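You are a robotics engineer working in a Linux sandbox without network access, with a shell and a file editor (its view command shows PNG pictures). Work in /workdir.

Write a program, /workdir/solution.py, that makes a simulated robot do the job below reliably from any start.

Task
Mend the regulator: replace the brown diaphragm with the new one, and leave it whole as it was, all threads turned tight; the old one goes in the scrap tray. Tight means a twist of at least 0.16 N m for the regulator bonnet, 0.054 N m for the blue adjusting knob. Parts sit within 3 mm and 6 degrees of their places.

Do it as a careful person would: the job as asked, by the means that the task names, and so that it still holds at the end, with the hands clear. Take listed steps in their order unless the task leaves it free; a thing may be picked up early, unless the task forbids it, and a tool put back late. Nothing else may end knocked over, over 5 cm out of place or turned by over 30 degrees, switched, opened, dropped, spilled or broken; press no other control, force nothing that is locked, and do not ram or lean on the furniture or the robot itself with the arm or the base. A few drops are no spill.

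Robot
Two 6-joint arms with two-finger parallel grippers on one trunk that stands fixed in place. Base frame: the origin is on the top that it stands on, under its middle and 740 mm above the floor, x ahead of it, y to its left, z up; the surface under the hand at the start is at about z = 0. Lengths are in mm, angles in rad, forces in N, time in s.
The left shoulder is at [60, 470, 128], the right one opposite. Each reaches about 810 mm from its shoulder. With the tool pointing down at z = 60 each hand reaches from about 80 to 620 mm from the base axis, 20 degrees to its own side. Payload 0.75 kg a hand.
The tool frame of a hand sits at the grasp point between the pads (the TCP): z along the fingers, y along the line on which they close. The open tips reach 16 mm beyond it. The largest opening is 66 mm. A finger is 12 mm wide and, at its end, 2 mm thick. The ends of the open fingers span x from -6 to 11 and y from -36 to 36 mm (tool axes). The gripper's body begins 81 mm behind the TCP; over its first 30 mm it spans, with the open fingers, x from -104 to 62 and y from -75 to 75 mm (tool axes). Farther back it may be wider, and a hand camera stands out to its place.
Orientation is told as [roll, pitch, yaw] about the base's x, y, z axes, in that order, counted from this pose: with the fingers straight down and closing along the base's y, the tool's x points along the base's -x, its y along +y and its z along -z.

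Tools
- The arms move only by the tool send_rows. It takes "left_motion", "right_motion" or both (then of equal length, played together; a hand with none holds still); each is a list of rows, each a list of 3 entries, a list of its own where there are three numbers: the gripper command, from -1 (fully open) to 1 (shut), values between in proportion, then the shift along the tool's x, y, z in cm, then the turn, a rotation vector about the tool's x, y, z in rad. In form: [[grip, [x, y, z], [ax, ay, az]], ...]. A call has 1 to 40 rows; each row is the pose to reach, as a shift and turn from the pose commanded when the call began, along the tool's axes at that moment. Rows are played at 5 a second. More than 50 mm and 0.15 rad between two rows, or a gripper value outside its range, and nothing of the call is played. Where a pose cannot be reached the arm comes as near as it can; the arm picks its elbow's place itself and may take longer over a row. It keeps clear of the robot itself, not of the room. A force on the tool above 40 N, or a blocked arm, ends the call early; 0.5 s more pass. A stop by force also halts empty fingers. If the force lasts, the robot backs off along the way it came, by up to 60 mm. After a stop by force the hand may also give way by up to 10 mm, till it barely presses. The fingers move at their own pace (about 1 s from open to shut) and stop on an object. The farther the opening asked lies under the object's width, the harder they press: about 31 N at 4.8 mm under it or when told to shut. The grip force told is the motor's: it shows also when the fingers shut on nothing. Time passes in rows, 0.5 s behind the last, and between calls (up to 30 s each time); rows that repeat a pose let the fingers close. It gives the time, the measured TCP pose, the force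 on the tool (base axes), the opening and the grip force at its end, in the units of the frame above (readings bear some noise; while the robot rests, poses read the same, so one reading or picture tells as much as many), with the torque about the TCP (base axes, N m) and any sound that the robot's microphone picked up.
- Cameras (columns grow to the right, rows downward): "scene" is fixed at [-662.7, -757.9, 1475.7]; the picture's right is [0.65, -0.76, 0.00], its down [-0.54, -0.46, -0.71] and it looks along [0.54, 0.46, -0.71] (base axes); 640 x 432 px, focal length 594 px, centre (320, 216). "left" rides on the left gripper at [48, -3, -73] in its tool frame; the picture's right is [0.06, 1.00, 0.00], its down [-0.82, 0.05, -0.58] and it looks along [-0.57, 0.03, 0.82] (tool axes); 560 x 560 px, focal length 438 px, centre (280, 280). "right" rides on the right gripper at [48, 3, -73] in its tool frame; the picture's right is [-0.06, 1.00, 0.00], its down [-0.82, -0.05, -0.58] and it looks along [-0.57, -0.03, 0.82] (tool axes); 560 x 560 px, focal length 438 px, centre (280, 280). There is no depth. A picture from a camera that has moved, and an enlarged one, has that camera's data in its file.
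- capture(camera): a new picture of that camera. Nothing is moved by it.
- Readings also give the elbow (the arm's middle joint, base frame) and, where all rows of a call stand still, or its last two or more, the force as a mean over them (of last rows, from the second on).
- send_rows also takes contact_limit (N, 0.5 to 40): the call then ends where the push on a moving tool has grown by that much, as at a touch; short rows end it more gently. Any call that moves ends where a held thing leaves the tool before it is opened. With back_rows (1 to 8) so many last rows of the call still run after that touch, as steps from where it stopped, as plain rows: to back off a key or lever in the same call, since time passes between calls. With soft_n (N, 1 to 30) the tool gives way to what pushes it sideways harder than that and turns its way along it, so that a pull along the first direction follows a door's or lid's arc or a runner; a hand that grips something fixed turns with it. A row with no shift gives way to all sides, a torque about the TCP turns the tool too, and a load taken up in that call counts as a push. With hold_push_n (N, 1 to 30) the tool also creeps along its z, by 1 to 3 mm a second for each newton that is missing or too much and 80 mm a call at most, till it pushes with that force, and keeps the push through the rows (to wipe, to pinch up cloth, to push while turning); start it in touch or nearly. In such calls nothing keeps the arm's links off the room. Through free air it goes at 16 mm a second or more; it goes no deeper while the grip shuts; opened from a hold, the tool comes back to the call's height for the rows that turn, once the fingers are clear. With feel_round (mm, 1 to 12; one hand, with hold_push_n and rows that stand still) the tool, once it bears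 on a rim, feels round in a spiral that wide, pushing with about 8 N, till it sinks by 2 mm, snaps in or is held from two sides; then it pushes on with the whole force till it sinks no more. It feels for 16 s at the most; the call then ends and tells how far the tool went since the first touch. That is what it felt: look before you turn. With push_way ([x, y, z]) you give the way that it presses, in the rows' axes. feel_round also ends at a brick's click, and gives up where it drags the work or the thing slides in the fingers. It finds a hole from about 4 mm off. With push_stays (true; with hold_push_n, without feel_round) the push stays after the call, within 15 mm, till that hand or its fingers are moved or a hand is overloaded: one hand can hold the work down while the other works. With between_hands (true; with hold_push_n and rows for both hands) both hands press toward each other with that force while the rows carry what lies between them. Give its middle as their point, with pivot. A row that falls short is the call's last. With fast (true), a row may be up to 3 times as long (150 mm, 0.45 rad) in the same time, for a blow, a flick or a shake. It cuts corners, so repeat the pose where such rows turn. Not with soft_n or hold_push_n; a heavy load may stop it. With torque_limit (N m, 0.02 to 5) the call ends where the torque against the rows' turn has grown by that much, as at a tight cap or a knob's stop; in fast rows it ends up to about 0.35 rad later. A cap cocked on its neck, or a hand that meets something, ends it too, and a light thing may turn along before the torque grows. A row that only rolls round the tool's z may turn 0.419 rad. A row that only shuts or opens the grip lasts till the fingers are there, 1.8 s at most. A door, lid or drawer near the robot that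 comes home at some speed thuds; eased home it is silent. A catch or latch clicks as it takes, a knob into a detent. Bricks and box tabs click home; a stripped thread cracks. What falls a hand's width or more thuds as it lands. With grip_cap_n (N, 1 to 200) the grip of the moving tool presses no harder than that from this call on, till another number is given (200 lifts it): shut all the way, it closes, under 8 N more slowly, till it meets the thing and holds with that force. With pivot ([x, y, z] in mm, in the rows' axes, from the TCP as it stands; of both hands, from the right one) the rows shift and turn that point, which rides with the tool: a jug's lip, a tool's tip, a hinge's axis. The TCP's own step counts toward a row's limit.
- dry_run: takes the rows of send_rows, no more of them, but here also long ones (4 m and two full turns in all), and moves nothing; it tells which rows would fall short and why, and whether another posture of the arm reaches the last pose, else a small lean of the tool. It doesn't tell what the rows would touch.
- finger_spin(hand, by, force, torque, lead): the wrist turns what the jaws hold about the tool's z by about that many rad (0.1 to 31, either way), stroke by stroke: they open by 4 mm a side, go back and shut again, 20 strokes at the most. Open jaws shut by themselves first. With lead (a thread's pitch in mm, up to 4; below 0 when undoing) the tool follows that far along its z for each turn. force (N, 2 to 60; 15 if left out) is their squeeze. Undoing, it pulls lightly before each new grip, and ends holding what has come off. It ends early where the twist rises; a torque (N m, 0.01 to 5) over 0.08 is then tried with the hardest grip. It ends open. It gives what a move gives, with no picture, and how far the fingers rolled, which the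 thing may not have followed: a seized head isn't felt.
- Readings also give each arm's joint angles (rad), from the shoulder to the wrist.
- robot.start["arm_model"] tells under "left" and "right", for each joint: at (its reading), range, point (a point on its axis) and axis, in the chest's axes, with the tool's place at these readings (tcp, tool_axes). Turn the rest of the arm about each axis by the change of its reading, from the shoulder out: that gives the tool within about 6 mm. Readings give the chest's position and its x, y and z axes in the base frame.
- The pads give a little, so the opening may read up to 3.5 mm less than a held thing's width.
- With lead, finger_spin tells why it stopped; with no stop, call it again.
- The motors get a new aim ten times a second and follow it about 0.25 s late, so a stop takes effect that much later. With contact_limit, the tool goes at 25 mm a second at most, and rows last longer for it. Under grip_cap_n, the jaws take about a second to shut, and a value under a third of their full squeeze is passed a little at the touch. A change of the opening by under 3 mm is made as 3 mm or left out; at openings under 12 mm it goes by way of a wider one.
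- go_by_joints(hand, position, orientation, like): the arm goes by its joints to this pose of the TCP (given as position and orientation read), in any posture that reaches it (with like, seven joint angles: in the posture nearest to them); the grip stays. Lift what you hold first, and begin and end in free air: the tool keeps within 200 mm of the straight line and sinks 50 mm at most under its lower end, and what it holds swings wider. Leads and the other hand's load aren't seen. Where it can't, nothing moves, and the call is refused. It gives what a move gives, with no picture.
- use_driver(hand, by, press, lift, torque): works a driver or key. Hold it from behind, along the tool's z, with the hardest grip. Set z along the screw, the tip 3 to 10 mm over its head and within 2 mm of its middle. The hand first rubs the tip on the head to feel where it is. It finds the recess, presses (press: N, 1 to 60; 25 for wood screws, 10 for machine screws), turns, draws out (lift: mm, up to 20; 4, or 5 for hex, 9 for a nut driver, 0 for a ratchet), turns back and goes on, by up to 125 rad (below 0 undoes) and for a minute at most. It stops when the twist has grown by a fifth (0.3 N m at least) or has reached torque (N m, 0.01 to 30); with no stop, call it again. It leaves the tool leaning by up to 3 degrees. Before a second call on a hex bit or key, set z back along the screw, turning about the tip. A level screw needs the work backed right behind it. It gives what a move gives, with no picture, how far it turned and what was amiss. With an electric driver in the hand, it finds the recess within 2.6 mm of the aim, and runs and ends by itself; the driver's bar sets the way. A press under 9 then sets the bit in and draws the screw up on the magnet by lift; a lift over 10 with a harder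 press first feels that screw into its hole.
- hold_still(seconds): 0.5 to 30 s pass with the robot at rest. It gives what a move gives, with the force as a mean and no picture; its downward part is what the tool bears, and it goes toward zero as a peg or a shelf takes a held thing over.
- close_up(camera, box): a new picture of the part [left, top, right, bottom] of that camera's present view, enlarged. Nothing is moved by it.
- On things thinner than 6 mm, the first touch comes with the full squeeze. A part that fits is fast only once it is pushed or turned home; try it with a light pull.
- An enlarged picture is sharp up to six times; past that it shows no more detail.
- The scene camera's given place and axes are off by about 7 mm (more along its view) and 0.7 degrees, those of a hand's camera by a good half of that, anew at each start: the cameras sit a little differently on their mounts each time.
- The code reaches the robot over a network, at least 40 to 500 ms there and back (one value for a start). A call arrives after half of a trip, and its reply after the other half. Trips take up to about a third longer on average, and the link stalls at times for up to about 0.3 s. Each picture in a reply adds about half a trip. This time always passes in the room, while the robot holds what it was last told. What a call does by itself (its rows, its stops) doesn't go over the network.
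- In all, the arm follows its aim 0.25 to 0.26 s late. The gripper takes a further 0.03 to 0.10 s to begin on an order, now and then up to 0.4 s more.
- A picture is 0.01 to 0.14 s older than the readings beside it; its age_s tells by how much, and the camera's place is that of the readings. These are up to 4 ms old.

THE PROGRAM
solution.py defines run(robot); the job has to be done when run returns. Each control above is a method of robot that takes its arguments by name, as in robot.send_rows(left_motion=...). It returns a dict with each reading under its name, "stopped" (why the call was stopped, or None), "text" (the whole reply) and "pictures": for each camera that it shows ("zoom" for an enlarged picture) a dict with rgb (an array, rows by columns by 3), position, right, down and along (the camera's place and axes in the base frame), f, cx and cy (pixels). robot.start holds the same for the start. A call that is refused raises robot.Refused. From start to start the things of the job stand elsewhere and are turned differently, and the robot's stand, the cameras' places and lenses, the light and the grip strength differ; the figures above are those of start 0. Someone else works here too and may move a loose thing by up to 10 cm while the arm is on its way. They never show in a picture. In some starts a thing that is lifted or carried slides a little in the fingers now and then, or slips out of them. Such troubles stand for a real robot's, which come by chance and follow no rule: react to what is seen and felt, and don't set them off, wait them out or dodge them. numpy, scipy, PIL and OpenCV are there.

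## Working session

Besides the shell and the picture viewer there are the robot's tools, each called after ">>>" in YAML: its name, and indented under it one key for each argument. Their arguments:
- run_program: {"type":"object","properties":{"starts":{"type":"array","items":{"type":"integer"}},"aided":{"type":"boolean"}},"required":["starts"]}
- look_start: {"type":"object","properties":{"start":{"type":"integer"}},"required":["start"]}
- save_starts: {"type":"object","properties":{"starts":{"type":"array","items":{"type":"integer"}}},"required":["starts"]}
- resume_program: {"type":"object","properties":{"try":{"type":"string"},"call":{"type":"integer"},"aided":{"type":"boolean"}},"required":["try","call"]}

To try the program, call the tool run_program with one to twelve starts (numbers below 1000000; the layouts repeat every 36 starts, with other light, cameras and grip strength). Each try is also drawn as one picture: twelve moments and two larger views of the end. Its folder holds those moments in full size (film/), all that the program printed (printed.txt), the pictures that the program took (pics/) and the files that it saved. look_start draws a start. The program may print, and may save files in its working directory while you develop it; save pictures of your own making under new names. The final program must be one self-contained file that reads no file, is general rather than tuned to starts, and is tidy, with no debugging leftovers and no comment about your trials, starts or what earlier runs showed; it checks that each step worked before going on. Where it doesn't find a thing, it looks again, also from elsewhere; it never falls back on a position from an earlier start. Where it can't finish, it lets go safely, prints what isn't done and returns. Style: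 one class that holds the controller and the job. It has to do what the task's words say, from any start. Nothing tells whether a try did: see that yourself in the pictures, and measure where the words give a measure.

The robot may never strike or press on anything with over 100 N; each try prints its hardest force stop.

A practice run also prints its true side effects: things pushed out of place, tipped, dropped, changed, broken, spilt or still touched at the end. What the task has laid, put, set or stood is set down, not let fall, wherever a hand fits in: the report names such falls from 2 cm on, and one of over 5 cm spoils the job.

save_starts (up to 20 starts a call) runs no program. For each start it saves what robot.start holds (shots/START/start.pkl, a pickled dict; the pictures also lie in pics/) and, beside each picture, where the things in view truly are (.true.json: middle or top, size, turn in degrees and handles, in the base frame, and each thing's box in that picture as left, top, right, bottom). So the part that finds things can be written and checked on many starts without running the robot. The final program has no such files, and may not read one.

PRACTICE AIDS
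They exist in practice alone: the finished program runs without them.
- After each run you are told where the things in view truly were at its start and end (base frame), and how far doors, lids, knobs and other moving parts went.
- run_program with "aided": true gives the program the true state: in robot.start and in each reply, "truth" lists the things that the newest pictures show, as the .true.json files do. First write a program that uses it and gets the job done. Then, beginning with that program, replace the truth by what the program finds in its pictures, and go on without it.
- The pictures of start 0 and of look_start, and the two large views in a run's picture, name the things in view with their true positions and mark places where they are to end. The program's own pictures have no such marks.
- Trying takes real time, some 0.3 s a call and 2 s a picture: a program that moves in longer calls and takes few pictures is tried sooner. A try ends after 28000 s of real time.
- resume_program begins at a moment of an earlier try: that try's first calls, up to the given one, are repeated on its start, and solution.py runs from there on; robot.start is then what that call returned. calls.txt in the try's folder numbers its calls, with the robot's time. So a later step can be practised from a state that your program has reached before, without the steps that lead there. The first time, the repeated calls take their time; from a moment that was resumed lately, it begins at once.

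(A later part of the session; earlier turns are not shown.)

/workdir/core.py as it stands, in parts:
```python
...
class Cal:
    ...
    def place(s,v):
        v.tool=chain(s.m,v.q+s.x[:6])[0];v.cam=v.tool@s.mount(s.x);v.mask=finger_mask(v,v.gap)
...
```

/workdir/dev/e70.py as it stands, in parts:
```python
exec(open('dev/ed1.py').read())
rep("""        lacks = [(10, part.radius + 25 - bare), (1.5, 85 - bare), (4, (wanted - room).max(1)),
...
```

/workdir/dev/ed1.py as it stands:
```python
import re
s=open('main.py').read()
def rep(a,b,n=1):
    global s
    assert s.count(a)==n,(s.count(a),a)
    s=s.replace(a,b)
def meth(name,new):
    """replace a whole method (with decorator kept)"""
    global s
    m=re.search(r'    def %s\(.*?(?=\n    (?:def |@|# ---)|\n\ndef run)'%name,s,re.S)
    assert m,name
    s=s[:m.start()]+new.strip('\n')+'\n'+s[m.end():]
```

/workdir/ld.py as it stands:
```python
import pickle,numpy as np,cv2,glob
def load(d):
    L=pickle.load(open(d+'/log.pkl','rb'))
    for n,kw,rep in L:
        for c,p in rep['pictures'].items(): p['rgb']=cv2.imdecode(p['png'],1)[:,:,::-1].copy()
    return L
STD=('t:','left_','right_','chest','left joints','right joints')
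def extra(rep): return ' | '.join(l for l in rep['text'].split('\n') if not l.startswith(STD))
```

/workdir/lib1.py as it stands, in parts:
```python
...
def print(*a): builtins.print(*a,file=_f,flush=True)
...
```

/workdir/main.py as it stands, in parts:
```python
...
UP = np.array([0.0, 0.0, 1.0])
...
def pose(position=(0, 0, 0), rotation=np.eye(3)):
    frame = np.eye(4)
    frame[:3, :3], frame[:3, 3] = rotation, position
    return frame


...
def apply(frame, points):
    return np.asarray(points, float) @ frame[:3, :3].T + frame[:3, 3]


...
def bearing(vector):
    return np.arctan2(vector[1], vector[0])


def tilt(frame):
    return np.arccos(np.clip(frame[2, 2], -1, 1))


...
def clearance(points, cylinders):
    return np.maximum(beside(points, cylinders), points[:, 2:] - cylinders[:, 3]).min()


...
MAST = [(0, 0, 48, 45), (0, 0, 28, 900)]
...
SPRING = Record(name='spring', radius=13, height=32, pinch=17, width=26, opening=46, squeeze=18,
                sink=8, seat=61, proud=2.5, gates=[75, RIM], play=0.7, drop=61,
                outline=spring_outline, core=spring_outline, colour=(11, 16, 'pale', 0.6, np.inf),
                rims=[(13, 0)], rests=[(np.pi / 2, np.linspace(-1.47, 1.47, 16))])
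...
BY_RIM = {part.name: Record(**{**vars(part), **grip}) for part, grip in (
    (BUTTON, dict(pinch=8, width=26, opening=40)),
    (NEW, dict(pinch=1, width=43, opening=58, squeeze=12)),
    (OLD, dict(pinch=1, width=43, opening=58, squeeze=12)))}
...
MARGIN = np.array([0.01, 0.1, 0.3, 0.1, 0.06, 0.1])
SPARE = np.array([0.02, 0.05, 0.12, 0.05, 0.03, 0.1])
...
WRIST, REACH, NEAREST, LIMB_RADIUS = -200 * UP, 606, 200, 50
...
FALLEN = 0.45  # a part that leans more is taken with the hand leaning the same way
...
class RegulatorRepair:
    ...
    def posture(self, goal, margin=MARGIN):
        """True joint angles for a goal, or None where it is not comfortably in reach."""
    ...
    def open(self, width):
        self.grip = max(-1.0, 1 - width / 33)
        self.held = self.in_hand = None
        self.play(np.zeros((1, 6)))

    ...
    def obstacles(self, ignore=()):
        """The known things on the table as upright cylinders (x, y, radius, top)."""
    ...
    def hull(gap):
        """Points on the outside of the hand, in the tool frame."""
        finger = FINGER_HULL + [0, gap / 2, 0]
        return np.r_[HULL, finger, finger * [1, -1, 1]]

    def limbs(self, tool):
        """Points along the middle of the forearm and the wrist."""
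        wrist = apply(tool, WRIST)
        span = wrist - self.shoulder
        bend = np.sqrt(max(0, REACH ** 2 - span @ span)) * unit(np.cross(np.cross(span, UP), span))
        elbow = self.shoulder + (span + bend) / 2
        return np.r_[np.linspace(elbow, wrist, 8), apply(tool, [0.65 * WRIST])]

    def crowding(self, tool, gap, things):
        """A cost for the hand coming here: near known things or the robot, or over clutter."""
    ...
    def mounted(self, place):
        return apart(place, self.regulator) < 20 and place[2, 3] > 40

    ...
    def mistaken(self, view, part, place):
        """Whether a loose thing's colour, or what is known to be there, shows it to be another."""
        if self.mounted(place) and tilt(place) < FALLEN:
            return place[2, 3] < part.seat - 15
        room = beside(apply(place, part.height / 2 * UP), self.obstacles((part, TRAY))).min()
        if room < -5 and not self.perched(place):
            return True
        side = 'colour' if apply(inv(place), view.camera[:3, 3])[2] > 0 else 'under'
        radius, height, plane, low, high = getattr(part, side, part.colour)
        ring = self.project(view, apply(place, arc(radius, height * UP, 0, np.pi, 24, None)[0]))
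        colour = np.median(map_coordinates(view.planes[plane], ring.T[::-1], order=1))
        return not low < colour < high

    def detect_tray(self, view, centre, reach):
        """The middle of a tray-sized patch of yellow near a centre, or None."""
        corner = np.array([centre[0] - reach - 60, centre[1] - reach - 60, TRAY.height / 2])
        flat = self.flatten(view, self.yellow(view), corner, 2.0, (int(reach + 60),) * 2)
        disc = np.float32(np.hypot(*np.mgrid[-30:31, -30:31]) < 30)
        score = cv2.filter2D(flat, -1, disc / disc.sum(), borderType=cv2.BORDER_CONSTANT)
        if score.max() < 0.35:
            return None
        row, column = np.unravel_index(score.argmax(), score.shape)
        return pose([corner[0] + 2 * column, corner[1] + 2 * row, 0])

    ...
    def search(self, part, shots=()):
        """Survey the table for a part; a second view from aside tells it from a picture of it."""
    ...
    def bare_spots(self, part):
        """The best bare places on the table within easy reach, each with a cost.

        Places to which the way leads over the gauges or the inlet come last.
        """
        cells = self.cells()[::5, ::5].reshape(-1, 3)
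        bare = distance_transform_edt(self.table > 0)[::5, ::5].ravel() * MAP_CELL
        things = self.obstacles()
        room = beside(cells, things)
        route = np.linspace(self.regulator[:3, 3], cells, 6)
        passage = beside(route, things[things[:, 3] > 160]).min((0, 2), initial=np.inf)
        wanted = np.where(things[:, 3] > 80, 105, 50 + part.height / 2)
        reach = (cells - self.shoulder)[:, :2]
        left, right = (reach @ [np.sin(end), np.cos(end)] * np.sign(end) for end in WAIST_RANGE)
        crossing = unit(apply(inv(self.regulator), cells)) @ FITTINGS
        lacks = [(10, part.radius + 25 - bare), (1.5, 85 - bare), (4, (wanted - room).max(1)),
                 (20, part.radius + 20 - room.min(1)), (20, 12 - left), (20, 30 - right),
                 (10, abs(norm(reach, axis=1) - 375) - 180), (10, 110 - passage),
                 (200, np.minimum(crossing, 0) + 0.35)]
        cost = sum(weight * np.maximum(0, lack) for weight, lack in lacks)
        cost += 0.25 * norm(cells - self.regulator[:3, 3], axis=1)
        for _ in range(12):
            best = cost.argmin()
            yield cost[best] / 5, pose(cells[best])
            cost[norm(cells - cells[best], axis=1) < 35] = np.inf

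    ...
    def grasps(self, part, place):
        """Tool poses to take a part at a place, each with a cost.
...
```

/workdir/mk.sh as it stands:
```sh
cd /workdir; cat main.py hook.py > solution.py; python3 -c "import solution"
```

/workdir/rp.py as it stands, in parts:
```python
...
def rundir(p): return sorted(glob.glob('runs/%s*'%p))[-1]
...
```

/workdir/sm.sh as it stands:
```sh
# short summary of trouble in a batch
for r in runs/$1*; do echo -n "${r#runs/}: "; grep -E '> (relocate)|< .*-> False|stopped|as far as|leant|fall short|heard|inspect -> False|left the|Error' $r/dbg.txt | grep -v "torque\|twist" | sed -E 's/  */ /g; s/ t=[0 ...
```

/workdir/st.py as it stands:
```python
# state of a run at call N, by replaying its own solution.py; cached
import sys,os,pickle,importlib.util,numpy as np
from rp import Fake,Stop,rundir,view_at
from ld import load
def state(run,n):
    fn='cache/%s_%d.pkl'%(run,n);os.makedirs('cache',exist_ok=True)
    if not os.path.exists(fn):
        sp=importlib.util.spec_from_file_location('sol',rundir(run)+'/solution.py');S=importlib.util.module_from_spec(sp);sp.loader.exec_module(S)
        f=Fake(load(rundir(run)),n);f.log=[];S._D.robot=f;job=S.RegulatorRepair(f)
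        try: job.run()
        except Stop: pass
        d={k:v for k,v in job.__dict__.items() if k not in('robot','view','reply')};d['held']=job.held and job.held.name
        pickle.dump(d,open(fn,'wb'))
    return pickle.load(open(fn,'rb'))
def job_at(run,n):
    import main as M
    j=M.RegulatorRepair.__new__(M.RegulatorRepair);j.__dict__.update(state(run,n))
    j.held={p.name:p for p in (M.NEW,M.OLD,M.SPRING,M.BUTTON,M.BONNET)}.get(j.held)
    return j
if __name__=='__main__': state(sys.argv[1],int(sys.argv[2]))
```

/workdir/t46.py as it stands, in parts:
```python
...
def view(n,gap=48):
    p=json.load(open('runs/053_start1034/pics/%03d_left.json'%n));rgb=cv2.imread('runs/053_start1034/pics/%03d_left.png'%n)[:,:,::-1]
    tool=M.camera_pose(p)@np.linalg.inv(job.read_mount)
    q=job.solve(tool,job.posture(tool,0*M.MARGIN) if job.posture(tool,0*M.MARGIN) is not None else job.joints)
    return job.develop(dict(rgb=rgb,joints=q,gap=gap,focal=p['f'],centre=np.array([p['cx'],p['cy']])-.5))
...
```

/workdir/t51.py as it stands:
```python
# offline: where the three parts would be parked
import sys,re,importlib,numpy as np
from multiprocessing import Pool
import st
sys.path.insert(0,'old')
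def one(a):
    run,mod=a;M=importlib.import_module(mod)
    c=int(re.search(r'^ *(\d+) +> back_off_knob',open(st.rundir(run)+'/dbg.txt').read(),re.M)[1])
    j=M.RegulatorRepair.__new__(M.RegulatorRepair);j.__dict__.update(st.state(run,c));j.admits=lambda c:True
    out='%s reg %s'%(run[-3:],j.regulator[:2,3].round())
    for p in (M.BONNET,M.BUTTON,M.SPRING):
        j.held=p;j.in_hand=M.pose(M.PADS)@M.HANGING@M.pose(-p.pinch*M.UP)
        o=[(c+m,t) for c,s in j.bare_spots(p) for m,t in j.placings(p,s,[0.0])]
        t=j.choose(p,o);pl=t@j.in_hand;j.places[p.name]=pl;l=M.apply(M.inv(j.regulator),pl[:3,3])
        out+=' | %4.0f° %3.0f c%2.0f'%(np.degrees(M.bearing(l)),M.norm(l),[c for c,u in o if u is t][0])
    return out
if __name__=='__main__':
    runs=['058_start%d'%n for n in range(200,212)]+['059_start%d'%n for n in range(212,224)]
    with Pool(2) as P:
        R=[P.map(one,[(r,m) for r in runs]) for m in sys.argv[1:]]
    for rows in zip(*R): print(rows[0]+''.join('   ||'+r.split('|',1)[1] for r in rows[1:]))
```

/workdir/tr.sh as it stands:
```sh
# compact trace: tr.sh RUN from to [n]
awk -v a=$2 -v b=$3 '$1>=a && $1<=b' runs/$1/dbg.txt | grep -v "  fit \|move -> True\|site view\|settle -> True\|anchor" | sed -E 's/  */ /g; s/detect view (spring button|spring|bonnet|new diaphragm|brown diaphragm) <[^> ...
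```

```bash
cd /workdir && sed -i "s/for n in range(200,212)\]/for n in range(200,212) if n!=207]/" t51.py; OMP_NUM_THREADS=1 timeout 570 python t51.py main_062 main 2>&1 | tail -26
```

```text
200 reg [290. 111.] |   67° 218 c11 |  104° 265 c14 |  164° 126 c15   ||   91° 299 c15 |  120° 227 c15 |  164° 126 c15
201 reg [294. 218.] |  157° 157 c 9 |  103° 155 c 9 | -139° 151 c10   ||  157° 157 c 9 |  103° 155 c 9 | -139° 151 c10
202 reg [252. 175.] |   86° 175 c10 |  136° 153 c 9 |   80° 309 c16   ||   90° 185 c10 |  136° 153 c 9 |   82° 317 c20
203 reg [253. 227.] |   90° 163 c10 |  150° 129 c14 |   73° 284 c15   ||   90° 163 c10 |  150° 129 c14 |   88° 403 c21
204 reg [249. 219.] |   83° 183 c10 |  147° 130 c16 |   59° 271 c21   ||   93° 162 c11 |  147° 130 c16 |   80° 286 c22
205 reg [245. 313.] |   85° 168 c10 |   88° 318 c16 | -138° 126 c17   ||   86° 178 c10 |   88° 318 c16 | -138° 126 c17
206 reg [296. 121.] |  118° 158 c 9 |   88° 249 c12 |   73° 186 c13   ||  118° 158 c 9 |   88° 249 c12 |   96° 321 c16
208 reg [257.  67.] |  124° 159 c 9 |   77° 179 c11 |   90° 244 c12   ||  124° 159 c 9 |   88° 224 c12 |   90° 304 c15
209 reg [294. 317.] | -152° 163 c 8 |   99° 155 c 9 |   73° 192 c10   || -152° 163 c 8 |   88° 174 c 9 |   91° 253 c13
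210 reg [202. 122.] |  108° 157 c10 |   61° 190 c11 |   78° 243 c13   ||  108° 157 c10 |   81° 261 c18 |   79° 343 c24
211 reg [297. 270.] |  176° 158 c 9 |   89° 160 c 9 |  -56° 218 c12   ||  176° 158 c 9 |   89° 160 c 9 |   89° 240 c12
212 reg [197. 318.] |   90° 372 c19 |   52° 296 c18 |   66° 156 c22   ||   90° 372 c19 |   52° 296 c32 |   66° 156 c36
213 reg [244. 319.] |   91° 301 c15 |  -66° 262 c14 |  -76° 328 c18   ||   91° 301 c15 |   91° 441 c22 | -159° 111 c26
214 reg [260. 275.] |  -98° 328 c17 |  177° 120 c14 | -144° 125 c17   ||   99° 410 c21 |  177° 120 c14 | -144° 125 c17
215 reg [202. 221.] |   75° 186 c12 |   81° 323 c18 |   90° 389 c21   ||   88° 379 c20 |   79° 152 c21 |   75° 237 c21
216 reg [205. 323.] |   73° 195 c10 |   90° 317 c16 |   83° 390 c20   ||   88° 277 c15 |   82° 411 c26 |   59° 206 c27
217 reg [251.  72.] |  115° 186 c 9 |   71° 187 c13 |   83° 259 c13   ||  115° 186 c 9 |   87° 268 c14 |   88° 348 c18
218 reg [146. 317.] |   83° 356 c21 |  -67° 170 c24 |  -80° 200 c52   ||   83° 356 c24 |  -67° 170 c38 |  -80° 200 c66
219 reg [249. 265.] |   75° 192 c10 |   84° 328 c18 |  -68° 220 c19   ||   87° 176 c11 |   87° 356 c18 |   98° 398 c20
220 reg [294. 115.] |  143° 156 c 9 |   88° 155 c10 |   64° 195 c10   ||  143° 156 c 9 |   88° 155 c10 |  105° 222 c11
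221 reg [247. 270.] |   86° 171 c10 |   60° 266 c16 |   80° 305 c17   ||   86° 171 c11 |   88° 350 c18 |   98° 404 c20
222 reg [245. 276.] |   76° 199 c11 | -113° 179 c18 |  -96° 327 c18   ||   84° 174 c14 |   88° 364 c19 |   87° 444 c23
223 reg [245. 218.] |   92° 162 c13 |  -75° 215 c13 |  145° 128 c16   ||   92° 162 c13 |  145° 128 c17 |   89° 342 c17
```

```bash
cd /workdir && cat > dev/e71.py <<'EOF'
exec(open('dev/ed1.py').read())
rep("(200, np.minimum(crossing, 0) + 0.35)]","(180, np.minimum(crossing, 0.2) + 0.1)]")
rep('''        """Whether a loose thing's colour, or what is known to be there, shows it to be another."""
        if self.mounted(place) and tilt(place) < FALLEN:
            return place[2, 3] < part.seat - 15
''','''        """Whether a loose thing's colour, or what is known to be there, shows it to be another."""
        if self.mounted(place) and tilt(place) < FALLEN:
            return place[2, 3] < part.seat - 15
        if norm(place[:3, 3] - self.shoulder) > REACH + 150 or self.on_leaflet(view, place):
            return True
''')
rep('''    def detect_tray(self''','''    def on_leaflet(self, view, place):
        """Whether the sight line to a place ends on or behind the leaflet, with its drawings."""
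        if self.leaflet is None:
            return False
        x, y, z = apply(inv(self.leaflet), np.linspace(view.camera[:3, 3], place[:3, 3], 40)).T
        return ((x > 10) & (abs(y) < 200) & (z < np.minimum(1.9 * x, 270))).any()

    def detect_tray(self''')
open('main.py','w').write(s)
EOF
python dev/e71.py; OMP_NUM_THREADS=1 timeout 570 python t51.py main 2>&1 | tail -26
cat > t52.py <<'EOF'
# leaflet estimate against the truth, and the new diaphragm's place in the leaflet's frame
import re,st,numpy as np,main as M
from ld import load
for run in ['058_start%d'%n for n in range(200,212) if n!=207]+['059_start%d'%n for n in range(212,224)]:
    c=int(re.search(r'^ *(\d+) +> back_off_knob',open(st.rundir(run)+'/dbg.txt').read(),re.M)[1]);s=st.state(run,c)
    L=s['leaflet'];print(run[-3:],None if L is None else (L[:2,3].round(),round(np.degrees(M.bearing(L[:3,0]))),M.apply(M.inv(L),s['places']['new diaphragm'][:3,3])[:2].round()),end='; ')
EOF
python t52.py
```

```text
200 reg [290. 111.] |   73° 252 c13 |  120° 227 c15 |  164° 126 c15
201 reg [294. 218.] |  157° 157 c 9 |  103° 155 c 9 | -139° 151 c10
202 reg [252. 175.] |   86° 175 c10 |  136° 153 c 9 |   74° 305 c17
203 reg [253. 227.] |   90° 163 c10 |  150° 129 c14 |   73° 284 c15
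204 reg [249. 219.] |   83° 183 c10 |  147° 130 c16 |   77° 319 c23
205 reg [245. 313.] |   85° 168 c10 |   88° 318 c16 | -138° 126 c17
206 reg [296. 121.] |  118° 158 c 9 |   88° 249 c12 |   73° 186 c13
208 reg [257.  67.] |  124° 159 c 9 |   77° 179 c11 |   90° 244 c12
209 reg [294. 317.] | -152° 163 c 8 |   99° 155 c 9 |   73° 192 c10
210 reg [202. 122.] |  108° 157 c10 |   75° 235 c12 |   78° 313 c17
211 reg [297. 270.] |  176° 158 c 9 |   89° 160 c 9 |   89° 240 c12
212 reg [197. 318.] |   90° 372 c19 |   67° 286 c24 |   66° 156 c26
213 reg [244. 319.] |   91° 301 c15 |   91° 441 c22 |  -66° 262 c25
214 reg [260. 275.] |   99° 410 c21 |  177° 120 c14 | -144° 125 c17
215 reg [202. 221.] |   75° 186 c12 |   81° 323 c18 |   90° 389 c21
216 reg [205. 323.] |   73° 195 c10 |   90° 317 c16 |   83° 390 c20
217 reg [251.  72.] |  115° 186 c 9 |   80° 241 c13 |   88° 318 c16
218 reg [146. 317.] |   83° 356 c21 |  -67° 170 c34 |  -80° 200 c63
219 reg [249. 265.] |   75° 192 c10 |   84° 328 c18 |   94° 386 c19
220 reg [294. 115.] |  143° 156 c 9 |   88° 155 c10 |  105° 222 c11
221 reg [247. 270.] |   86° 171 c10 |   80° 305 c17 |   90° 370 c19
222 reg [245. 276.] |   76° 199 c11 |   83° 335 c19 |   92° 394 c20
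223 reg [245. 218.] |   92° 162 c13 |  145° 128 c17 |   91° 352 c18
200 (array([464.,   7.]), -5, array([-227.,  266.])); 201 (array([507., 173.]), -1, array([-232., -159.])); 202 (array([474., 217.]), -2, array([-177., -223.])); 203 (array([470., 283.]), -1, array([-173., -363.])); 204 (array([414., 147.]), -1, array([-232.,  -53.])); 205 (array([435., 268.]), 5, array([-177.,  -82.])); 206 (array([474., 153.]), 7, array([-309.,  -33.])); 208 (array([465.,  51.]), -2, array([-245., -128.])); 209 (array([500., 299.]), -8, array([-110., -147.])); 210 (array([415.,  87.]), -1, array([-271.,  -57.])); 211 (array([501., 291.]), 8, array([-277., -118.])); 212 (array([389., 269.]), -11, array([-216.,  263.])); 213 (array([365., 334.]), 16, array([-183.,  -60.])); 214 (array([388., 203.]), -1, array([-76., 334.])); 215 (array([345., 180.]), -4, array([-173., -102.])); 216 (array([385., 277.]), -11, array([-139., -136.])); 217 (array([415., 128.]), -5, array([-258.,  -98.])); 218 (array([286., 349.]), 13, array([-297., -143.])); 219 (array([392., 146.]), 14, array([-110.,   40.])); 220 (array([525., 161.]), -1, array([-187., -198.])); 221 (array([432., 172.]), 11, array([-298.,   45.])); 222 (array([360., 166.]), 5, array([-105., -105.])); 223 (array([350., 283.]), 3, array([-181., -145.])); 
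```

```bash
cd /workdir && awk 'length>100' main.py; cp main.py old/main_063.py; sh mk.sh
```

```text
(no output)
```

>>> run_program:
  starts: [1051,1034,1055,1056,1057,1058,1059,1060,1061,1062,1063,1064]
  aided: true

```text
start 1051: the program ran to its end; ended at 853 s after 545 calls; force stops 0; side effects: none; picture: runs/063_start1051/film.png
truly, at the start (base frame, mm): new diaphragm middle [183.0, 131.0, 9.0], turned 118.0 degrees; regulator bonnet middle [250.0, 220.0, 84.0], turned -90.0 degrees; blue adjusting knob middle [250.0, 220.0, 129.0], turned -90.0 degrees; scrap tray top [171.0, -69.0, 4.0], turned -93.0 degrees; leaflet middle [454.0, 286.0, 133.0], turned -87.0 degrees; red hose plug middle [368.0, -460.0, 9.0], turned -90.0 degrees; red hose middle [275.0, -387.0, 5.0]; work gloves middle [518.0, 626.0, 13.0], turned -170.0 degrees; red hose plug middle [368.0, -315.0, 9.0], turned -90.0 degrees; blue hose plug middle [368.0, -255.0, 9.0], turned -90.0 degrees; hose chart middle [630.0, -550.0, 148.0], turned -90.0 degrees
truly, at the end (base frame, mm): regulator bonnet middle [250.0, 220.0, 84.0], turned -23.0 degrees; blue adjusting knob middle [250.0, 220.0, 129.0], turned -23.0 degrees; brown diaphragm middle [170.0, -69.0, 13.0], turned 93.0 degrees; scrap tray top [171.0, -69.0, 4.0], turned -93.0 degrees; leaflet middle [454.0, 286.0, 133.0], turned -87.0 degrees; red hose plug middle [368.0, -460.0, 9.0], turned -90.0 degrees; red hose middle [275.0, -387.0, 5.0]; red hose plug middle [368.0, -315.0, 9.0], turned -90.0 degrees; blue hose plug middle [368.0, -255.0, 9.0], turned -90.0 degrees; scrap tray middle [171.0, -69.0, 15.0], turned -93.0 degrees; hose chart middle [630.0, -550.0, 148.0], turned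 -90.0 degrees
The regulator is mended.
calls 546 t 852.5 cpu 37 MB 400

start 1034: the program ran to its end; ended at 1022 s after 615 calls; force stops 0; side effects: none; picture: runs/063_start1034/film.png
truly, at the start (base frame, mm): new diaphragm middle [174.0, 82.0, 9.0], turned 166.0 degrees; regulator bonnet middle [300.0, 120.0, 84.0], turned -90.0 degrees; blue adjusting knob middle [300.0, 120.0, 129.0], turned -90.0 degrees; scrap tray top [216.0, -51.0, 4.0], turned -67.0 degrees; red hose middle [325.0, -487.0, 5.0]; leaflet middle [574.0, 159.0, 133.0], turned -83.0 degrees; red hose plug middle [418.0, -415.0, 9.0], turned -90.0 degrees; red hose plug middle [418.0, -560.0, 9.0], turned -90.0 degrees; blue hose plug middle [418.0, -355.0, 9.0], turned -90.0 degrees; scrap tray middle [216.0, -51.0, 15.0], turned -67.0 degrees; work gloves middle [568.0, 526.0, 13.0], turned -170.0 degrees
truly, at the end (base frame, mm): regulator bonnet middle [300.0, 120.0, 84.0], turned -7.0 degrees; blue adjusting knob middle [300.0, 120.0, 129.0], turned -7.0 degrees; brown diaphragm middle [216.0, -52.0, 13.0], turned 149.0 degrees; scrap tray top [216.0, -51.0, 4.0], turned -67.0 degrees; scrap tray middle [216.0, -51.0, 15.0], turned -67.0 degrees; red hose middle [325.0, -487.0, 5.0]; leaflet middle [574.0, 159.0, 133.0], turned -83.0 degrees; red hose plug middle [418.0, -415.0, 9.0], turned -90.0 degrees; red hose plug middle [418.0, -560.0, 9.0], turned -90.0 degrees; blue hose plug middle [418.0, -355.0, 9.0], turned -90.0 degrees
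The regulator is mended.
calls 616 t 1021.6 cpu 50 MB 418

start 1055: the program ran to its end; ended at 1262 s after 742 calls; force stops 0; side effects: none; picture: runs/063_start1055/film.png
truly, at the start (base frame, mm): new diaphragm middle [83.0, 223.0, 9.0], turned -119.0 degrees; regulator bonnet middle [200.0, 320.0, 84.0], turned -90.0 degrees; blue adjusting knob middle [200.0, 320.0, 129.0], turned -90.0 degrees; scrap tray top [208.0, 124.0, 4.0], turned 6.0 degrees; leaflet middle [439.0, 266.0, 133.0], turned -84.0 degrees; red hose plug middle [318.0, -360.0, 9.0], turned -90.0 degrees; hose chart middle [580.0, -450.0, 148.0], turned -90.0 degrees; red hose middle [225.0, -287.0, 5.0]; scrap tray middle [208.0, 124.0, 15.0], turned 6.0 degrees; red hose plug middle [318.0, -215.0, 9.0], turned -90.0 degrees; blue hose plug middle [318.0, -155.0, 9.0], turned -90.0 degrees
truly, at the end (base frame, mm): regulator bonnet middle [200.0, 320.0, 84.0], turned -10.0 degrees; blue adjusting knob middle [200.0, 320.0, 129.0], turned -10.0 degrees; brown diaphragm middle [210.0, 122.0, 13.0], turned -156.0 degrees; scrap tray top [208.0, 124.0, 4.0], turned 6.0 degrees; leaflet middle [439.0, 266.0, 133.0], turned -84.0 degrees; scrap tray middle [208.0, 124.0, 15.0], turned 6.0 degrees; red hose plug middle [318.0, -360.0, 9.0], turned -90.0 degrees; hose chart middle [580.0, -450.0, 148.0], turned -90.0 degrees; red hose middle [225.0, -287.0, 5.0]; red hose plug middle [318.0, -215.0, 9.0], turned -90.0 degrees; blue hose plug middle [318.0, -155.0, 9.0], turned -90.0 degrees
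The regulator is mended.
calls 743 t 1261.4 cpu 89 MB 430

start 1056: the program ran to its end; ended at 509 s after 300 calls; force stops 3, the hardest at 55 N; side effects: none; picture: runs/063_start1056/film.png
truly, at the start (base frame, mm): new diaphragm middle [273.0, 139.0, 9.0], turned 23.0 degrees; regulator bonnet middle [200.0, 320.0, 84.0], turned -90.0 degrees; blue adjusting knob middle [200.0, 320.0, 129.0], turned -90.0 degrees; scrap tray top [89.0, 130.0, 4.0], turned -39.0 degrees; leaflet middle [506.0, 381.0, 133.0], turned -97.0 degrees; red hose plug middle [318.0, -360.0, 9.0], turned -90.0 degrees; hose chart middle [580.0, -450.0, 148.0], turned -90.0 degrees; red hose middle [225.0, -287.0, 5.0]; red hose plug middle [318.0, -215.0, 9.0], turned -90.0 degrees; blue hose plug middle [318.0, -155.0, 9.0], turned -90.0 degrees
truly, at the end (base frame, mm): new diaphragm middle [273.0, 139.0, 9.0], turned 23.0 degrees; green spring middle [200.0, 320.0, 77.0], turned -90.0 degrees; spring button middle [183.0, 459.0, 12.0], turned -56.0 degrees; regulator bonnet middle [282.0, 499.0, 32.0], turned 89.0 degrees; blue adjusting knob middle [282.0, 499.0, 80.0], turned 82.0 degrees; brown diaphragm middle [200.0, 320.0, 66.0], turned -90.0 degrees; scrap tray top [89.0, 130.0, 4.0], turned -39.0 degrees; red hose plug middle [318.0, -360.0, 9.0], turned -90.0 degrees; hose chart middle [580.0, -450.0, 148.0], turned -90.0 degrees; leaflet middle [506.0, 381.0, 133.0], turned -97.0 degrees; red hose middle [225.0, -287.0, 5.0]; red hose plug middle [318.0, -215.0, 9.0], turned -90.0 degrees; scrap tray middle [89.0, 130.0, 15.0], turned -39.0 degrees; work gloves middle [468.0, 726.0, 13.0], turned -170.0 degrees; blue hose plug middle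 [318.0, -155.0, 9.0], turned -90.0 degrees
Stopped: the hand keeps running into something. Not done: take off the spring button; take out the spring; scrap the brown diaphragm; fit the new diaphragm; put back the spring; put back the spring button; put back and tighten the bonnet; tighten the knob.
calls 301 t 509.2 cpu 39 MB 419

start 1057: the program ran to its end; ended at 838 s after 529 calls; force stops 0; side effects: none; picture: runs/063_start1057/film.png
truly, at the start (base frame, mm): new diaphragm middle [195.0, 81.0, 9.0], turned 139.0 degrees; regulator bonnet middle [300.0, 120.0, 84.0], turned -90.0 degrees; blue adjusting knob middle [300.0, 120.0, 129.0], turned -90.0 degrees; scrap tray top [222.0, -150.0, 4.0], turned -78.0 degrees; red hose middle [325.0, -487.0, 5.0]; red hose plug middle [418.0, -415.0, 9.0], turned -90.0 degrees; red hose plug middle [418.0, -560.0, 9.0], turned -90.0 degrees; blue hose plug middle [418.0, -355.0, 9.0], turned -90.0 degrees; leaflet middle [574.0, 34.0, 133.0], turned -100.0 degrees; scrap tray middle [222.0, -150.0, 15.0], turned -78.0 degrees
truly, at the end (base frame, mm): regulator bonnet middle [300.0, 120.0, 84.0], turned 141.0 degrees; blue adjusting knob middle [300.0, 120.0, 129.0], turned 141.0 degrees; brown diaphragm middle [222.0, -151.0, 13.0], turned 131.0 degrees; scrap tray top [222.0, -150.0, 4.0], turned -78.0 degrees; red hose middle [325.0, -487.0, 5.0]; leaflet middle [574.0, 34.0, 133.0], turned -100.0 degrees; red hose plug middle [418.0, -415.0, 9.0], turned -90.0 degrees; red hose plug middle [418.0, -560.0, 9.0], turned -90.0 degrees; blue hose plug middle [418.0, -355.0, 9.0], turned -90.0 degrees; scrap tray middle [222.0, -150.0, 15.0], turned -78.0 degrees
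The regulator is mended.
calls 530 t 837.5 cpu 36 MB 424

start 1058: the program ran to its end; ended at 1191 s after 633 calls; force stops 0; side effects: none; picture: runs/063_start1058/film.png
truly, at the start (base frame, mm): new diaphragm middle [300.0, 148.0, 9.0], turned 173.0 degrees; regulator bonnet middle [200.0, 120.0, 84.0], turned -90.0 degrees; blue adjusting knob middle [200.0, 120.0, 129.0], turned -90.0 degrees; scrap tray top [152.0, -120.0, 4.0], turned -24.0 degrees; red hose plug middle [318.0, -415.0, 9.0], turned -90.0 degrees; red hose plug middle [318.0, -560.0, 9.0], turned -90.0 degrees; red hose middle [225.0, -487.0, 5.0]; blue hose plug middle [318.0, -355.0, 9.0], turned -90.0 degrees; hose chart middle [580.0, -650.0, 148.0], turned -90.0 degrees; leaflet middle [460.0, 62.0, 133.0], turned -93.0 degrees; work gloves middle [468.0, 526.0, 13.0], turned -170.0 degrees
truly, at the end (base frame, mm): regulator bonnet middle [200.0, 120.0, 84.0], turned 67.0 degrees; blue adjusting knob middle [200.0, 120.0, 129.0], turned 67.0 degrees; brown diaphragm middle [155.0, -124.0, 13.0], turned 73.0 degrees; scrap tray top [152.0, -120.0, 4.0], turned -24.0 degrees; leaflet middle [460.0, 62.0, 133.0], turned -93.0 degrees; red hose plug middle [318.0, -415.0, 9.0], turned -90.0 degrees; red hose plug middle [318.0, -560.0, 9.0], turned -90.0 degrees; red hose middle [225.0, -487.0, 5.0]; blue hose plug middle [318.0, -355.0, 9.0], turned -90.0 degrees; scrap tray middle [152.0, -120.0, 15.0], turned -24.0 degrees; hose chart middle [580.0, -650.0, 148.0], turned -90.0 degrees
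The regulator is mended.
calls 634 t 1190.9 cpu 39 MB 452

start 1059: the program ran to its end; ended at 907 s after 629 calls; force stops 0; side effects: none; picture: runs/063_start1059/film.png
truly, at the start (base frame, mm): new diaphragm middle [167.0, 30.0, 9.0], turned -90.0 degrees; regulator bonnet middle [250.0, 70.0, 84.0], turned -90.0 degrees; blue adjusting knob middle [250.0, 70.0, 129.0], turned -90.0 degrees; scrap tray top [187.0, -104.0, 4.0], turned -73.0 degrees; scrap tray middle [187.0, -104.0, 15.0], turned -73.0 degrees; leaflet middle [497.0, 76.0, 133.0], turned -105.0 degrees; work gloves middle [518.0, 476.0, 13.0], turned -170.0 degrees; blue hose plug middle [368.0, -405.0, 9.0], turned -90.0 degrees
truly, at the end (base frame, mm): regulator bonnet middle [250.0, 70.0, 84.0], turned 68.0 degrees; blue adjusting knob middle [250.0, 70.0, 129.0], turned 68.0 degrees; brown diaphragm middle [190.0, -104.0, 13.0], turned 141.0 degrees; scrap tray top [187.0, -104.0, 4.0], turned -73.0 degrees; red hose middle [275.0, -537.0, 5.0]; red hose plug middle [368.0, -465.0, 9.0], turned -90.0 degrees; blue hose plug middle [368.0, -405.0, 9.0], turned -90.0 degrees; leaflet middle [497.0, 76.0, 133.0], turned -105.0 degrees; scrap tray middle [187.0, -104.0, 15.0], turned -73.0 degrees; red hose plug middle [368.0, -610.0, 9.0], turned -90.0 degrees
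The regulator is mended.
calls 630 t 906.9 cpu 41 MB 408

start 1060: the program ran to its end; ended at 955 s after 646 calls; force stops 0; side effects: none; picture: runs/063_start1060/film.png
truly, at the start (base frame, mm): regulator bonnet middle [300.0, 120.0, 84.0], turned -90.0 degrees; blue adjusting knob middle [300.0, 120.0, 129.0], turned -90.0 degrees; scrap tray top [364.0, -61.0, 4.0], turned -122.0 degrees; scrap tray middle [364.0, -61.0, 15.0], turned -122.0 degrees; blue hose plug middle [418.0, -355.0, 9.0], turned -90.0 degrees; leaflet middle [611.0, 139.0, 133.0], turned -86.0 degrees
truly, at the end (base frame, mm): regulator bonnet middle [300.0, 120.0, 84.0], turned 66.0 degrees; blue adjusting knob middle [300.0, 120.0, 129.0], turned 66.0 degrees; brown diaphragm middle [362.0, -61.0, 13.0], turned -116.0 degrees; red hose middle [325.0, -487.0, 5.0]; red hose plug middle [418.0, -415.0, 9.0], turned -90.0 degrees; red hose plug middle [418.0, -560.0, 9.0], turned -90.0 degrees; scrap tray middle [364.0, -61.0, 15.0], turned -122.0 degrees; leaflet middle [611.0, 139.0, 133.0], turned -86.0 degrees
The regulator is mended.
calls 647 t 954.7 cpu 47 MB 451

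start 1061: the program ran to its end; ended at 1116 s after 617 calls; force stops 0; side effects: none; picture: runs/063_start1061/film.png
truly, at the start (base frame, mm): new diaphragm middle [15.0, 186.0, 9.0], turned 165.0 degrees; regulator bonnet middle [150.0, 320.0, 84.0], turned -90.0 degrees; blue adjusting knob middle [150.0, 320.0, 129.0], turned -90.0 degrees; scrap tray top [166.0, 94.0, 4.0], turned -166.0 degrees; leaflet middle [354.0, 363.0, 133.0], turned -88.0 degrees; hose chart middle [530.0, -450.0, 148.0], turned -90.0 degrees; red hose plug middle [268.0, -360.0, 9.0], turned -90.0 degrees; red hose middle [175.0, -287.0, 5.0]; red hose plug middle [268.0, -215.0, 9.0], turned -90.0 degrees; scrap tray middle [166.0, 94.0, 15.0], turned -166.0 degrees; work gloves middle [418.0, 726.0, 13.0], turned -170.0 degrees; blue hose plug middle [268.0, -155.0, 9.0], turned -90.0 degrees
truly, at the end (base frame, mm): regulator bonnet middle [150.0, 320.0, 84.0], turned 22.0 degrees; blue adjusting knob middle [150.0, 320.0, 129.0], turned 22.0 degrees; brown diaphragm middle [170.0, 92.0, 13.0], turned 64.0 degrees; scrap tray top [166.0, 94.0, 4.0], turned -166.0 degrees; leaflet middle [354.0, 363.0, 133.0], turned -88.0 degrees; hose chart middle [530.0, -450.0, 148.0], turned -90.0 degrees; red hose plug middle [268.0, -360.0, 9.0], turned -90.0 degrees; scrap tray middle [166.0, 94.0, 15.0], turned -166.0 degrees; red hose middle [175.0, -287.0, 5.0]; red hose plug middle [268.0, -215.0, 9.0], turned -90.0 degrees; blue hose plug middle [268.0, -155.0, 9.0], turned -90.0 degrees
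The regulator is mended.
calls 618 t 1116.4 cpu 42 MB 438

start 1062: the program ran to its end; ended at 951 s after 614 calls; force stops 0; side effects: none; picture: runs/063_start1062/film.png
truly, at the start (base frame, mm): new diaphragm middle [108.0, 51.0, 9.0], turned -29.0 degrees; regulator bonnet middle [150.0, 320.0, 84.0], turned -90.0 degrees; blue adjusting knob middle [150.0, 320.0, 129.0], turned -90.0 degrees; leaflet middle [419.0, 334.0, 133.0], turned -89.0 degrees; hose chart middle [530.0, -450.0, 148.0], turned -90.0 degrees; red hose plug middle [268.0, -360.0, 9.0], turned -90.0 degrees; work gloves middle [418.0, 726.0, 13.0], turned -170.0 degrees; red hose plug middle [268.0, -215.0, 9.0], turned -90.0 degrees; scrap tray middle [26.0, 231.0, 15.0], turned 68.0 degrees; blue hose plug middle [268.0, -155.0, 9.0], turned -90.0 degrees
truly, at the end (base frame, mm): regulator bonnet middle [150.0, 320.0, 84.0], turned -10.0 degrees; blue adjusting knob middle [150.0, 320.0, 129.0], turned -10.0 degrees; scrap tray middle [26.0, 231.0, 15.0], turned 68.0 degrees; hose chart middle [530.0, -450.0, 148.0], turned -90.0 degrees; leaflet middle [419.0, 334.0, 133.0], turned -89.0 degrees; red hose plug middle [268.0, -360.0, 9.0], turned -90.0 degrees; red hose plug middle [268.0, -215.0, 9.0], turned -90.0 degrees; blue hose plug middle [268.0, -155.0, 9.0], turned -90.0 degrees
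The regulator is mended.
calls 615 t 950.7 cpu 43 MB 424

start 1063: the program ran to its end; ended at 810 s after 526 calls; force stops 0; side effects: none; picture: runs/063_start1063/film.png
truly, at the start (base frame, mm): new diaphragm middle [298.0, 100.0, 9.0], turned 139.0 degrees; regulator bonnet middle [300.0, 270.0, 84.0], turned -90.0 degrees; blue adjusting knob middle [300.0, 270.0, 129.0], turned -90.0 degrees; red hose plug middle [418.0, -410.0, 9.0], turned -90.0 degrees; red hose middle [325.0, -337.0, 5.0]; leaflet middle [556.0, 197.0, 133.0], turned -109.0 degrees; red hose plug middle [418.0, -265.0, 9.0], turned -90.0 degrees; blue hose plug middle [418.0, -205.0, 9.0], turned -90.0 degrees; hose chart middle [680.0, -500.0, 148.0], turned -90.0 degrees
truly, at the end (base frame, mm): regulator bonnet middle [300.0, 270.0, 84.0], turned -66.0 degrees; blue adjusting knob middle [300.0, 270.0, 129.0], turned -66.0 degrees; leaflet middle [556.0, 197.0, 133.0], turned -109.0 degrees; red hose plug middle [418.0, -410.0, 9.0], turned -90.0 degrees; red hose middle [325.0, -337.0, 5.0]; scrap tray middle [292.0, -27.0, 15.0], turned -90.0 degrees; red hose plug middle [418.0, -265.0, 9.0], turned -90.0 degrees; hose chart middle [680.0, -500.0, 148.0], turned -90.0 degrees
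The regulator is mended.
calls 527 t 810.4 cpu 35 MB 429

start 1064: the program ran to its end; ended at 906 s after 594 calls; force stops 0; side effects: none; picture: runs/063_start1064/film.png
truly, at the start (base frame, mm): new diaphragm middle [155.0, -24.0, 9.0], turned -69.0 degrees; regulator bonnet middle [300.0, 120.0, 84.0], turned -90.0 degrees; blue adjusting knob middle [300.0, 120.0, 129.0], turned -90.0 degrees; scrap tray top [272.0, -88.0, 4.0], turned -115.0 degrees; scrap tray middle [272.0, -88.0, 15.0], turned -115.0 degrees; leaflet middle [574.0, 19.0, 133.0], turned -93.0 degrees; blue hose plug middle [418.0, -355.0, 9.0], turned -90.0 degrees
truly, at the end (base frame, mm): regulator bonnet middle [300.0, 120.0, 84.0], turned -33.0 degrees; blue adjusting knob middle [300.0, 120.0, 129.0], turned -33.0 degrees; brown diaphragm middle [275.0, -91.0, 13.0], turned -141.0 degrees; scrap tray top [272.0, -89.0, 4.0], turned -115.0 degrees; red hose middle [325.0, -487.0, 5.0]; red hose plug middle [418.0, -415.0, 9.0], turned -90.0 degrees; red hose plug middle [418.0, -560.0, 9.0], turned -90.0 degrees; blue hose plug middle [418.0, -355.0, 9.0], turned -90.0 degrees; scrap tray middle [272.0, -89.0, 15.0], turned -115.0 degrees; leaflet middle [574.0, 19.0, 133.0], turned -93.0 degrees
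The regulator is mended.
calls 595 t 905.8 cpu 40 MB 423
```

```bash
cd /workdir && sh sm.sh 063 260; sh tr.sh 063_start1056 195 300 75 140
```

```text
063_start1034:  349 !! stopped in row 9 (left hand): the held thi; 349 < install -> False ; 350 inspect -> False ; 355 < pick -> False ; 398 < install -> False ;
063_start1051: 
063_start1055:  252 !! stopped in row 5 (left hand): the held thi; 253 inspect -> False ; 259 < pick -> False ; 472 !! stopped in row 7 (left hand): the held thi; 472 < install -> False ; 473 inspect -> False ; 480 > relocate spring button; 485 < pick -> False ; 492 < pick -
063_start1056:  203 !! stopped in row 15 (left hand): the held th; 203 < park -> False ; 204 inspect -> False ; 213 > relocate spring button; 216 < pick -> False ; 218 !! left hand would fall short: row 6 (row 6: ; 219 !! left hand would fall short: row 6 (row 6: ; 220 !! le
063_start1057: 
063_start1058:  354 < install -> False ; 469 < install -> False ;
063_start1059:  244 !! stopped in row 1 (left hand): the held thi; 244 < park -> False ; 245 inspect -> False ; 250 < pick -> False ; 357 < install -> False ;
063_start1060:  113 > relocate new ; 120 < pick -> False ;
063_start1061:  351 < install -> False ;
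063_start1062: 
063_start1063: 
063_start1064: 
 195 seated btn <[201 327 87] t0 y1> -> True 
 195 det 40 -> <[201 327 86] t0 y0> 
 196 T [201, 319, 97] tilt 0
 196 shut 200 -> None gap 13 force 28
 198 T [201, 320, 115] tilt 0
 198 < pick -> True 
 199 inspect -> True in_hand [-0 -0 27] axis [-0. 0] place <[202. 326 105] t0 y47>
 199 > park btn
 200 T [201, 320, 116] tilt 0
 200 choose -> <[239 639 27] t-0 y95> 
 201 T [200, 320, 122] tilt 0
 203 !! stopped in row 15 (left hand): the held thing left the tool; the commanded pose is now the measured one stopped in row 15 (left hand
 203 T [182, 476, 12] tilt 120
 203 move -> False n=2 at <[252 429 140] t-0 y63> err [-12 209 -0. ] F[3, 0, 2]
 203 < park -> False 
 204 T [183, 459, 12] tilt 120
 204 inspect -> False 
 204 > pick btn
 206 choose -> <[252 430 140] t-0 y-29> 
 212 det 40 -> None 
 213 > relocate btn
 216 det 130 -> <[171 462 15] t119 y85> 
 216 < relocate -> None 
 216 < pick -> False 
 216 > pick btn
 218 !! None left hand would fall short: row 6 (row 6: the arm would meet the robot's body; short by 14 mm and 0 rad; no clear posture reach
 219 !! None left hand would fall short: row 6 (row 6: the arm would meet the robot's body; short by 7 mm and 0 rad; no clear posture reache
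 220 !! None left hand would fall short: row 6 (row 6: the arm would meet the robot's body; short by 20 mm and 0 rad; no clear posture reach
 221 choose -> <[182 468 21] t-36 y29> 
 227 det 40 -> <[172. 462. 14] t120 y83> 
 229 !! stopped in row 6 (left hand): the force on the tool passed its limit at 55 N (the readings are from after the stop); the commanded p
 229 move -> False n=2 at <[205 477 48] t-33 y29> err [-22 -9 -25] F[-0, -0, 2]
 229 settle -> False n=0 at <[205 477 48] t-33 y29> err [-22 -9 -27] F[-0, -0, 2]
 230 !! None stops so far: 1, the hardest at 55 N
 230 < pick -> False 
 230 > pick btn
 231 !! None stops so far: 1, the hardest at 55 N
 231 TRUE blue adjusting knob [280, 500, 80] tilt 0
 232 !! None left hand would fall short: row 5, 6 (row 5: the arm would meet the robot's body; short by 3 mm and 0 rad; no clear posture rea
 232 TRUE regulator bonnet [280, 500, 32] tilt 0
 233 !! None left hand would fall short: row 5, 6 (row 5: the arm would meet the robot's body; short by 8 mm and 0 rad; no clear posture rea
 234 !! None left hand would fall short: row 6 (row 6: the arm would meet the robot's body; short by 5 mm and 0 rad; no clear posture reache
 235 choose -> <[183 468. 20] t-36 y28> 
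 236 !! None stops so far: 1, the hardest at 55 N
 236 TRUE regulator bonnet [279, 500, 32] tilt 0
 236 TRUE blue adjusting knob [279, 500, 80] tilt 0
 237 !! None stops so far: 1, the hardest at 55 N
 239 !! None stops so far: 1, the hardest at 55 N
 239 TRUE regulator bonnet [280, 500, 32] tilt 0
 239 TRUE blue adjusting knob [280, 500, 80] tilt 0
 240 det 40 -> <[172 462 14] t120 y83> 
 241 !! None left hand would fall short: row 9 (row 9: the arm would meet the robot's body; short by 3 mm and 0 rad; no clear posture reache
 241 move -> False n=1 at <[201 478 51] t-36 y28> err [-17 -10 -29] F[-1, 1, 19]
 241 settle -> False n=0 at <[201 478 51] t-36 y28> err [-17 -10 -31] F[-1, 1, 19]
 242 !! None stops so far: 1, the hardest at 55 N
 242 < pick -> False 
 242 > pick btn
 243 !! None stops so far: 1, the hardest at 55 N
 244 !! None left hand would fall short: row 5, 6 (row 5: the arm would meet the robot's body; short by 3 mm and 0 rad; no clear posture rea
 245 !! None left hand would fall short: row 5, 6 (row 5: the arm would meet the robot's body; short by 7 mm and 0 rad; no clear posture rea
 246 !! None left hand would fall short: row 6 (row 6: the arm would meet the robot's body; short by 4 mm and 0 rad; no clear posture reache
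 247 choose -> <[183 468 20] t-36 y28> 
 248 !! None stops so far: 1, the hardest at 55 N
 249 !! None stops so far: 1, the hardest at 55 N
 251 !! None stops so far: 1, the hardest at 55 N
 252 det 40 -> <[172 462. 14] t120 y83> 
 253 !! None left hand would fall short: row 8, 9 (row 8: the arm would meet the robot's body; short by 3 mm and 0 rad; no clear posture rea
 253 move -> False n=1 at <[202 478 51] t-36 y28> err [-19. -10 -29] F[-3, 0, 30]
 253 settle -> False n=0 at <[202 478 51] t-36 y28> err [-19. -10 -31] F[-3, 0, 30]
 254 !! None stops so far: 1, the hardest at 55 N
 254 < pick -> False 
 254 > pick btn
 255 !! None stops so far: 1, the hardest at 55 N
 256 !! None left hand would fall short: row 5, 6 (row 5: the arm would meet the robot's body; short by 3 mm and 0 rad; no clear posture rea
 257 !! None left hand would fall short: row 5, 6 (row 5: the arm would meet the robot's body; short by 7 mm and 0 rad; no clear posture rea
```

```bash
cd /workdir && cat > t53.py <<'EOF'
from st import *
import main as M
from main import *
np.set_printoptions(suppress=True,precision=0,linewidth=200)
j=job_at(sys.argv[1],int(sys.argv[2]));part=BY_RIM.get(sys.argv[3]) or SPRING;place=j.places[part.name]
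print({k:v[:3,3] for k,v in j.places.items()},place[:3,2]*100)
n=0
for c,t in sorted(j.grasps(part,place),key=lambda o:o[0]):
    ends=[t,t@pose(-(part.height-part.pinch+30)*UP)]
    ok=[all(j.posture(e,MARGIN+s) is not None for e in ends) for s in (SPARE,.3*SPARE)]
    if not ok[1]: continue
    w=-t[:3,2];things=j.obstacles((part,));pts=apply(t,np.r_[j.hull(part.opening),j.hull(part.opening)-30*UP])
    print('c%4.0f lean %2.0f way %4.0f yaw %4.0f across %.2f crowd %4.0f room things %3.0f self %3.0f limbs %3.0f'%(c,np.degrees(np.arccos(w[2])),np.degrees(bearing(w)),np.degrees(bearing(-t[:3,0])),abs(place[:3,2]@t[:3,1]),j.crowding(t,part.opening,things),clearance(pts,things),clearance(pts,np.r_[MAST,[(*j.shoulder[:2],90,400)]]),clearance(j.limbs(t),things)-50),ok[0]);n+=1
    if n>=int(sys.argv[4]): break
EOF
python t53.py 063_start1056 217 'spring button' 16; grep -m1 "fall short" runs/063_start1056/dbg.txt | cut -c1-400; for r in 1034:349 1055:252 1055:472 1059:244; do awk -v c=${r#*:} '$1==c || $1==c-2|| $1==c+1' runs/063_start${r%:*}/dbg.txt | grep TRUE | sed -E 's/  */ /g; s/\.[0-9]//g' | cut -c1-60 | tr '\n' ';'; echo; done
```

```text
{'scrap tray': array([ 96.84, 130.37,   0.  ]), 'new diaphragm': array([279.2 , 147.63,  -0.58]), 'brown diaphragm': array([201.46, 326.9 ,  56.59]), 'spring': array([201.46, 326.9 ,  60.59]), 'spring button': array([171.18, 462.69,  15.35]), 'bonnet': array([275.49, 509.03,  -0.47])} [ 76.75  42.01 -48.42]
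c 671 lean 28 way   29 yaw   29 across 0.00 crowd  446 room things -16 self -14 limbs -13 True
c 751 lean 32 way   29 yaw   29 across 0.00 crowd  534 room things -18 self  -8 limbs -17 True
c 809 lean 24 way   29 yaw   29 across 0.00 crowd  595 room things -12 self -19 limbs  -8 True
c 963 lean 36 way   29 yaw   29 across 0.00 crowd  755 room things -19 self  -2 limbs -23 True
c1072 lean 20 way   29 yaw   29 across 0.00 crowd  850 room things  -9 self -25 limbs  -5 True
c1296 lean 40 way   29 yaw   29 across 0.00 crowd 1096 room things -20 self   5 limbs -29 True
c1376 lean 16 way   29 yaw   29 across 0.00 crowd 1146 room things  -9 self -30 limbs  -2 False
c1708 lean 12 way   29 yaw   29 across 0.00 crowd 1469 room things -13 self -34 limbs   1 False
c1759 lean 44 way   29 yaw   29 across 0.00 crowd 1567 room things -21 self   8 limbs -36 True
c1860 lean 44 way   58 yaw -122 across 0.42 crowd 1548 room things -20 self -35 limbs -19 False
c1963 lean 36 way  -45 yaw  135 across 0.84 crowd 1454 room things -12 self -34 limbs  15 False
c2054 lean  8 way   29 yaw   29 across 0.00 crowd 1807 room things -10 self -38 limbs   8 False
c2117 lean 44 way  -62 yaw  118 across 0.87 crowd 1583 room things -17 self -35 limbs -11 False
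c2511 lean 32 way   40 yaw -140 across 0.18 crowd 2255 room things -26 self -43 limbs -17 False
c2622 lean 40 way   58 yaw -122 across 0.42 crowd 2302 room things -18 self -43 limbs -20 False
c2795 lean 32 way  -45 yaw  135 across 0.84 crowd 2282 room things  -6 self -43 limbs  20 False
 218     !! None left hand would fall short: row 6 (row 6: the arm would meet the robot's body; short by 14.0 mm and 0.052 rad; no clear posture reaches the last pose from here; it does with the tool turned by [-0.14, 0.227, -0.017] rad about the base axes)
 349 TRUE green spring [236, 385, 13] tilt 90 [-5, 31];
 252 TRUE spring button [201, 320, 97] tilt 0 [87, 107];
 472 TRUE spring button [305, 528, 10] tilt 180 [0, 20];
 242 TRUE green spring [250, 71, 77] tilt 0 [61, 93];
```

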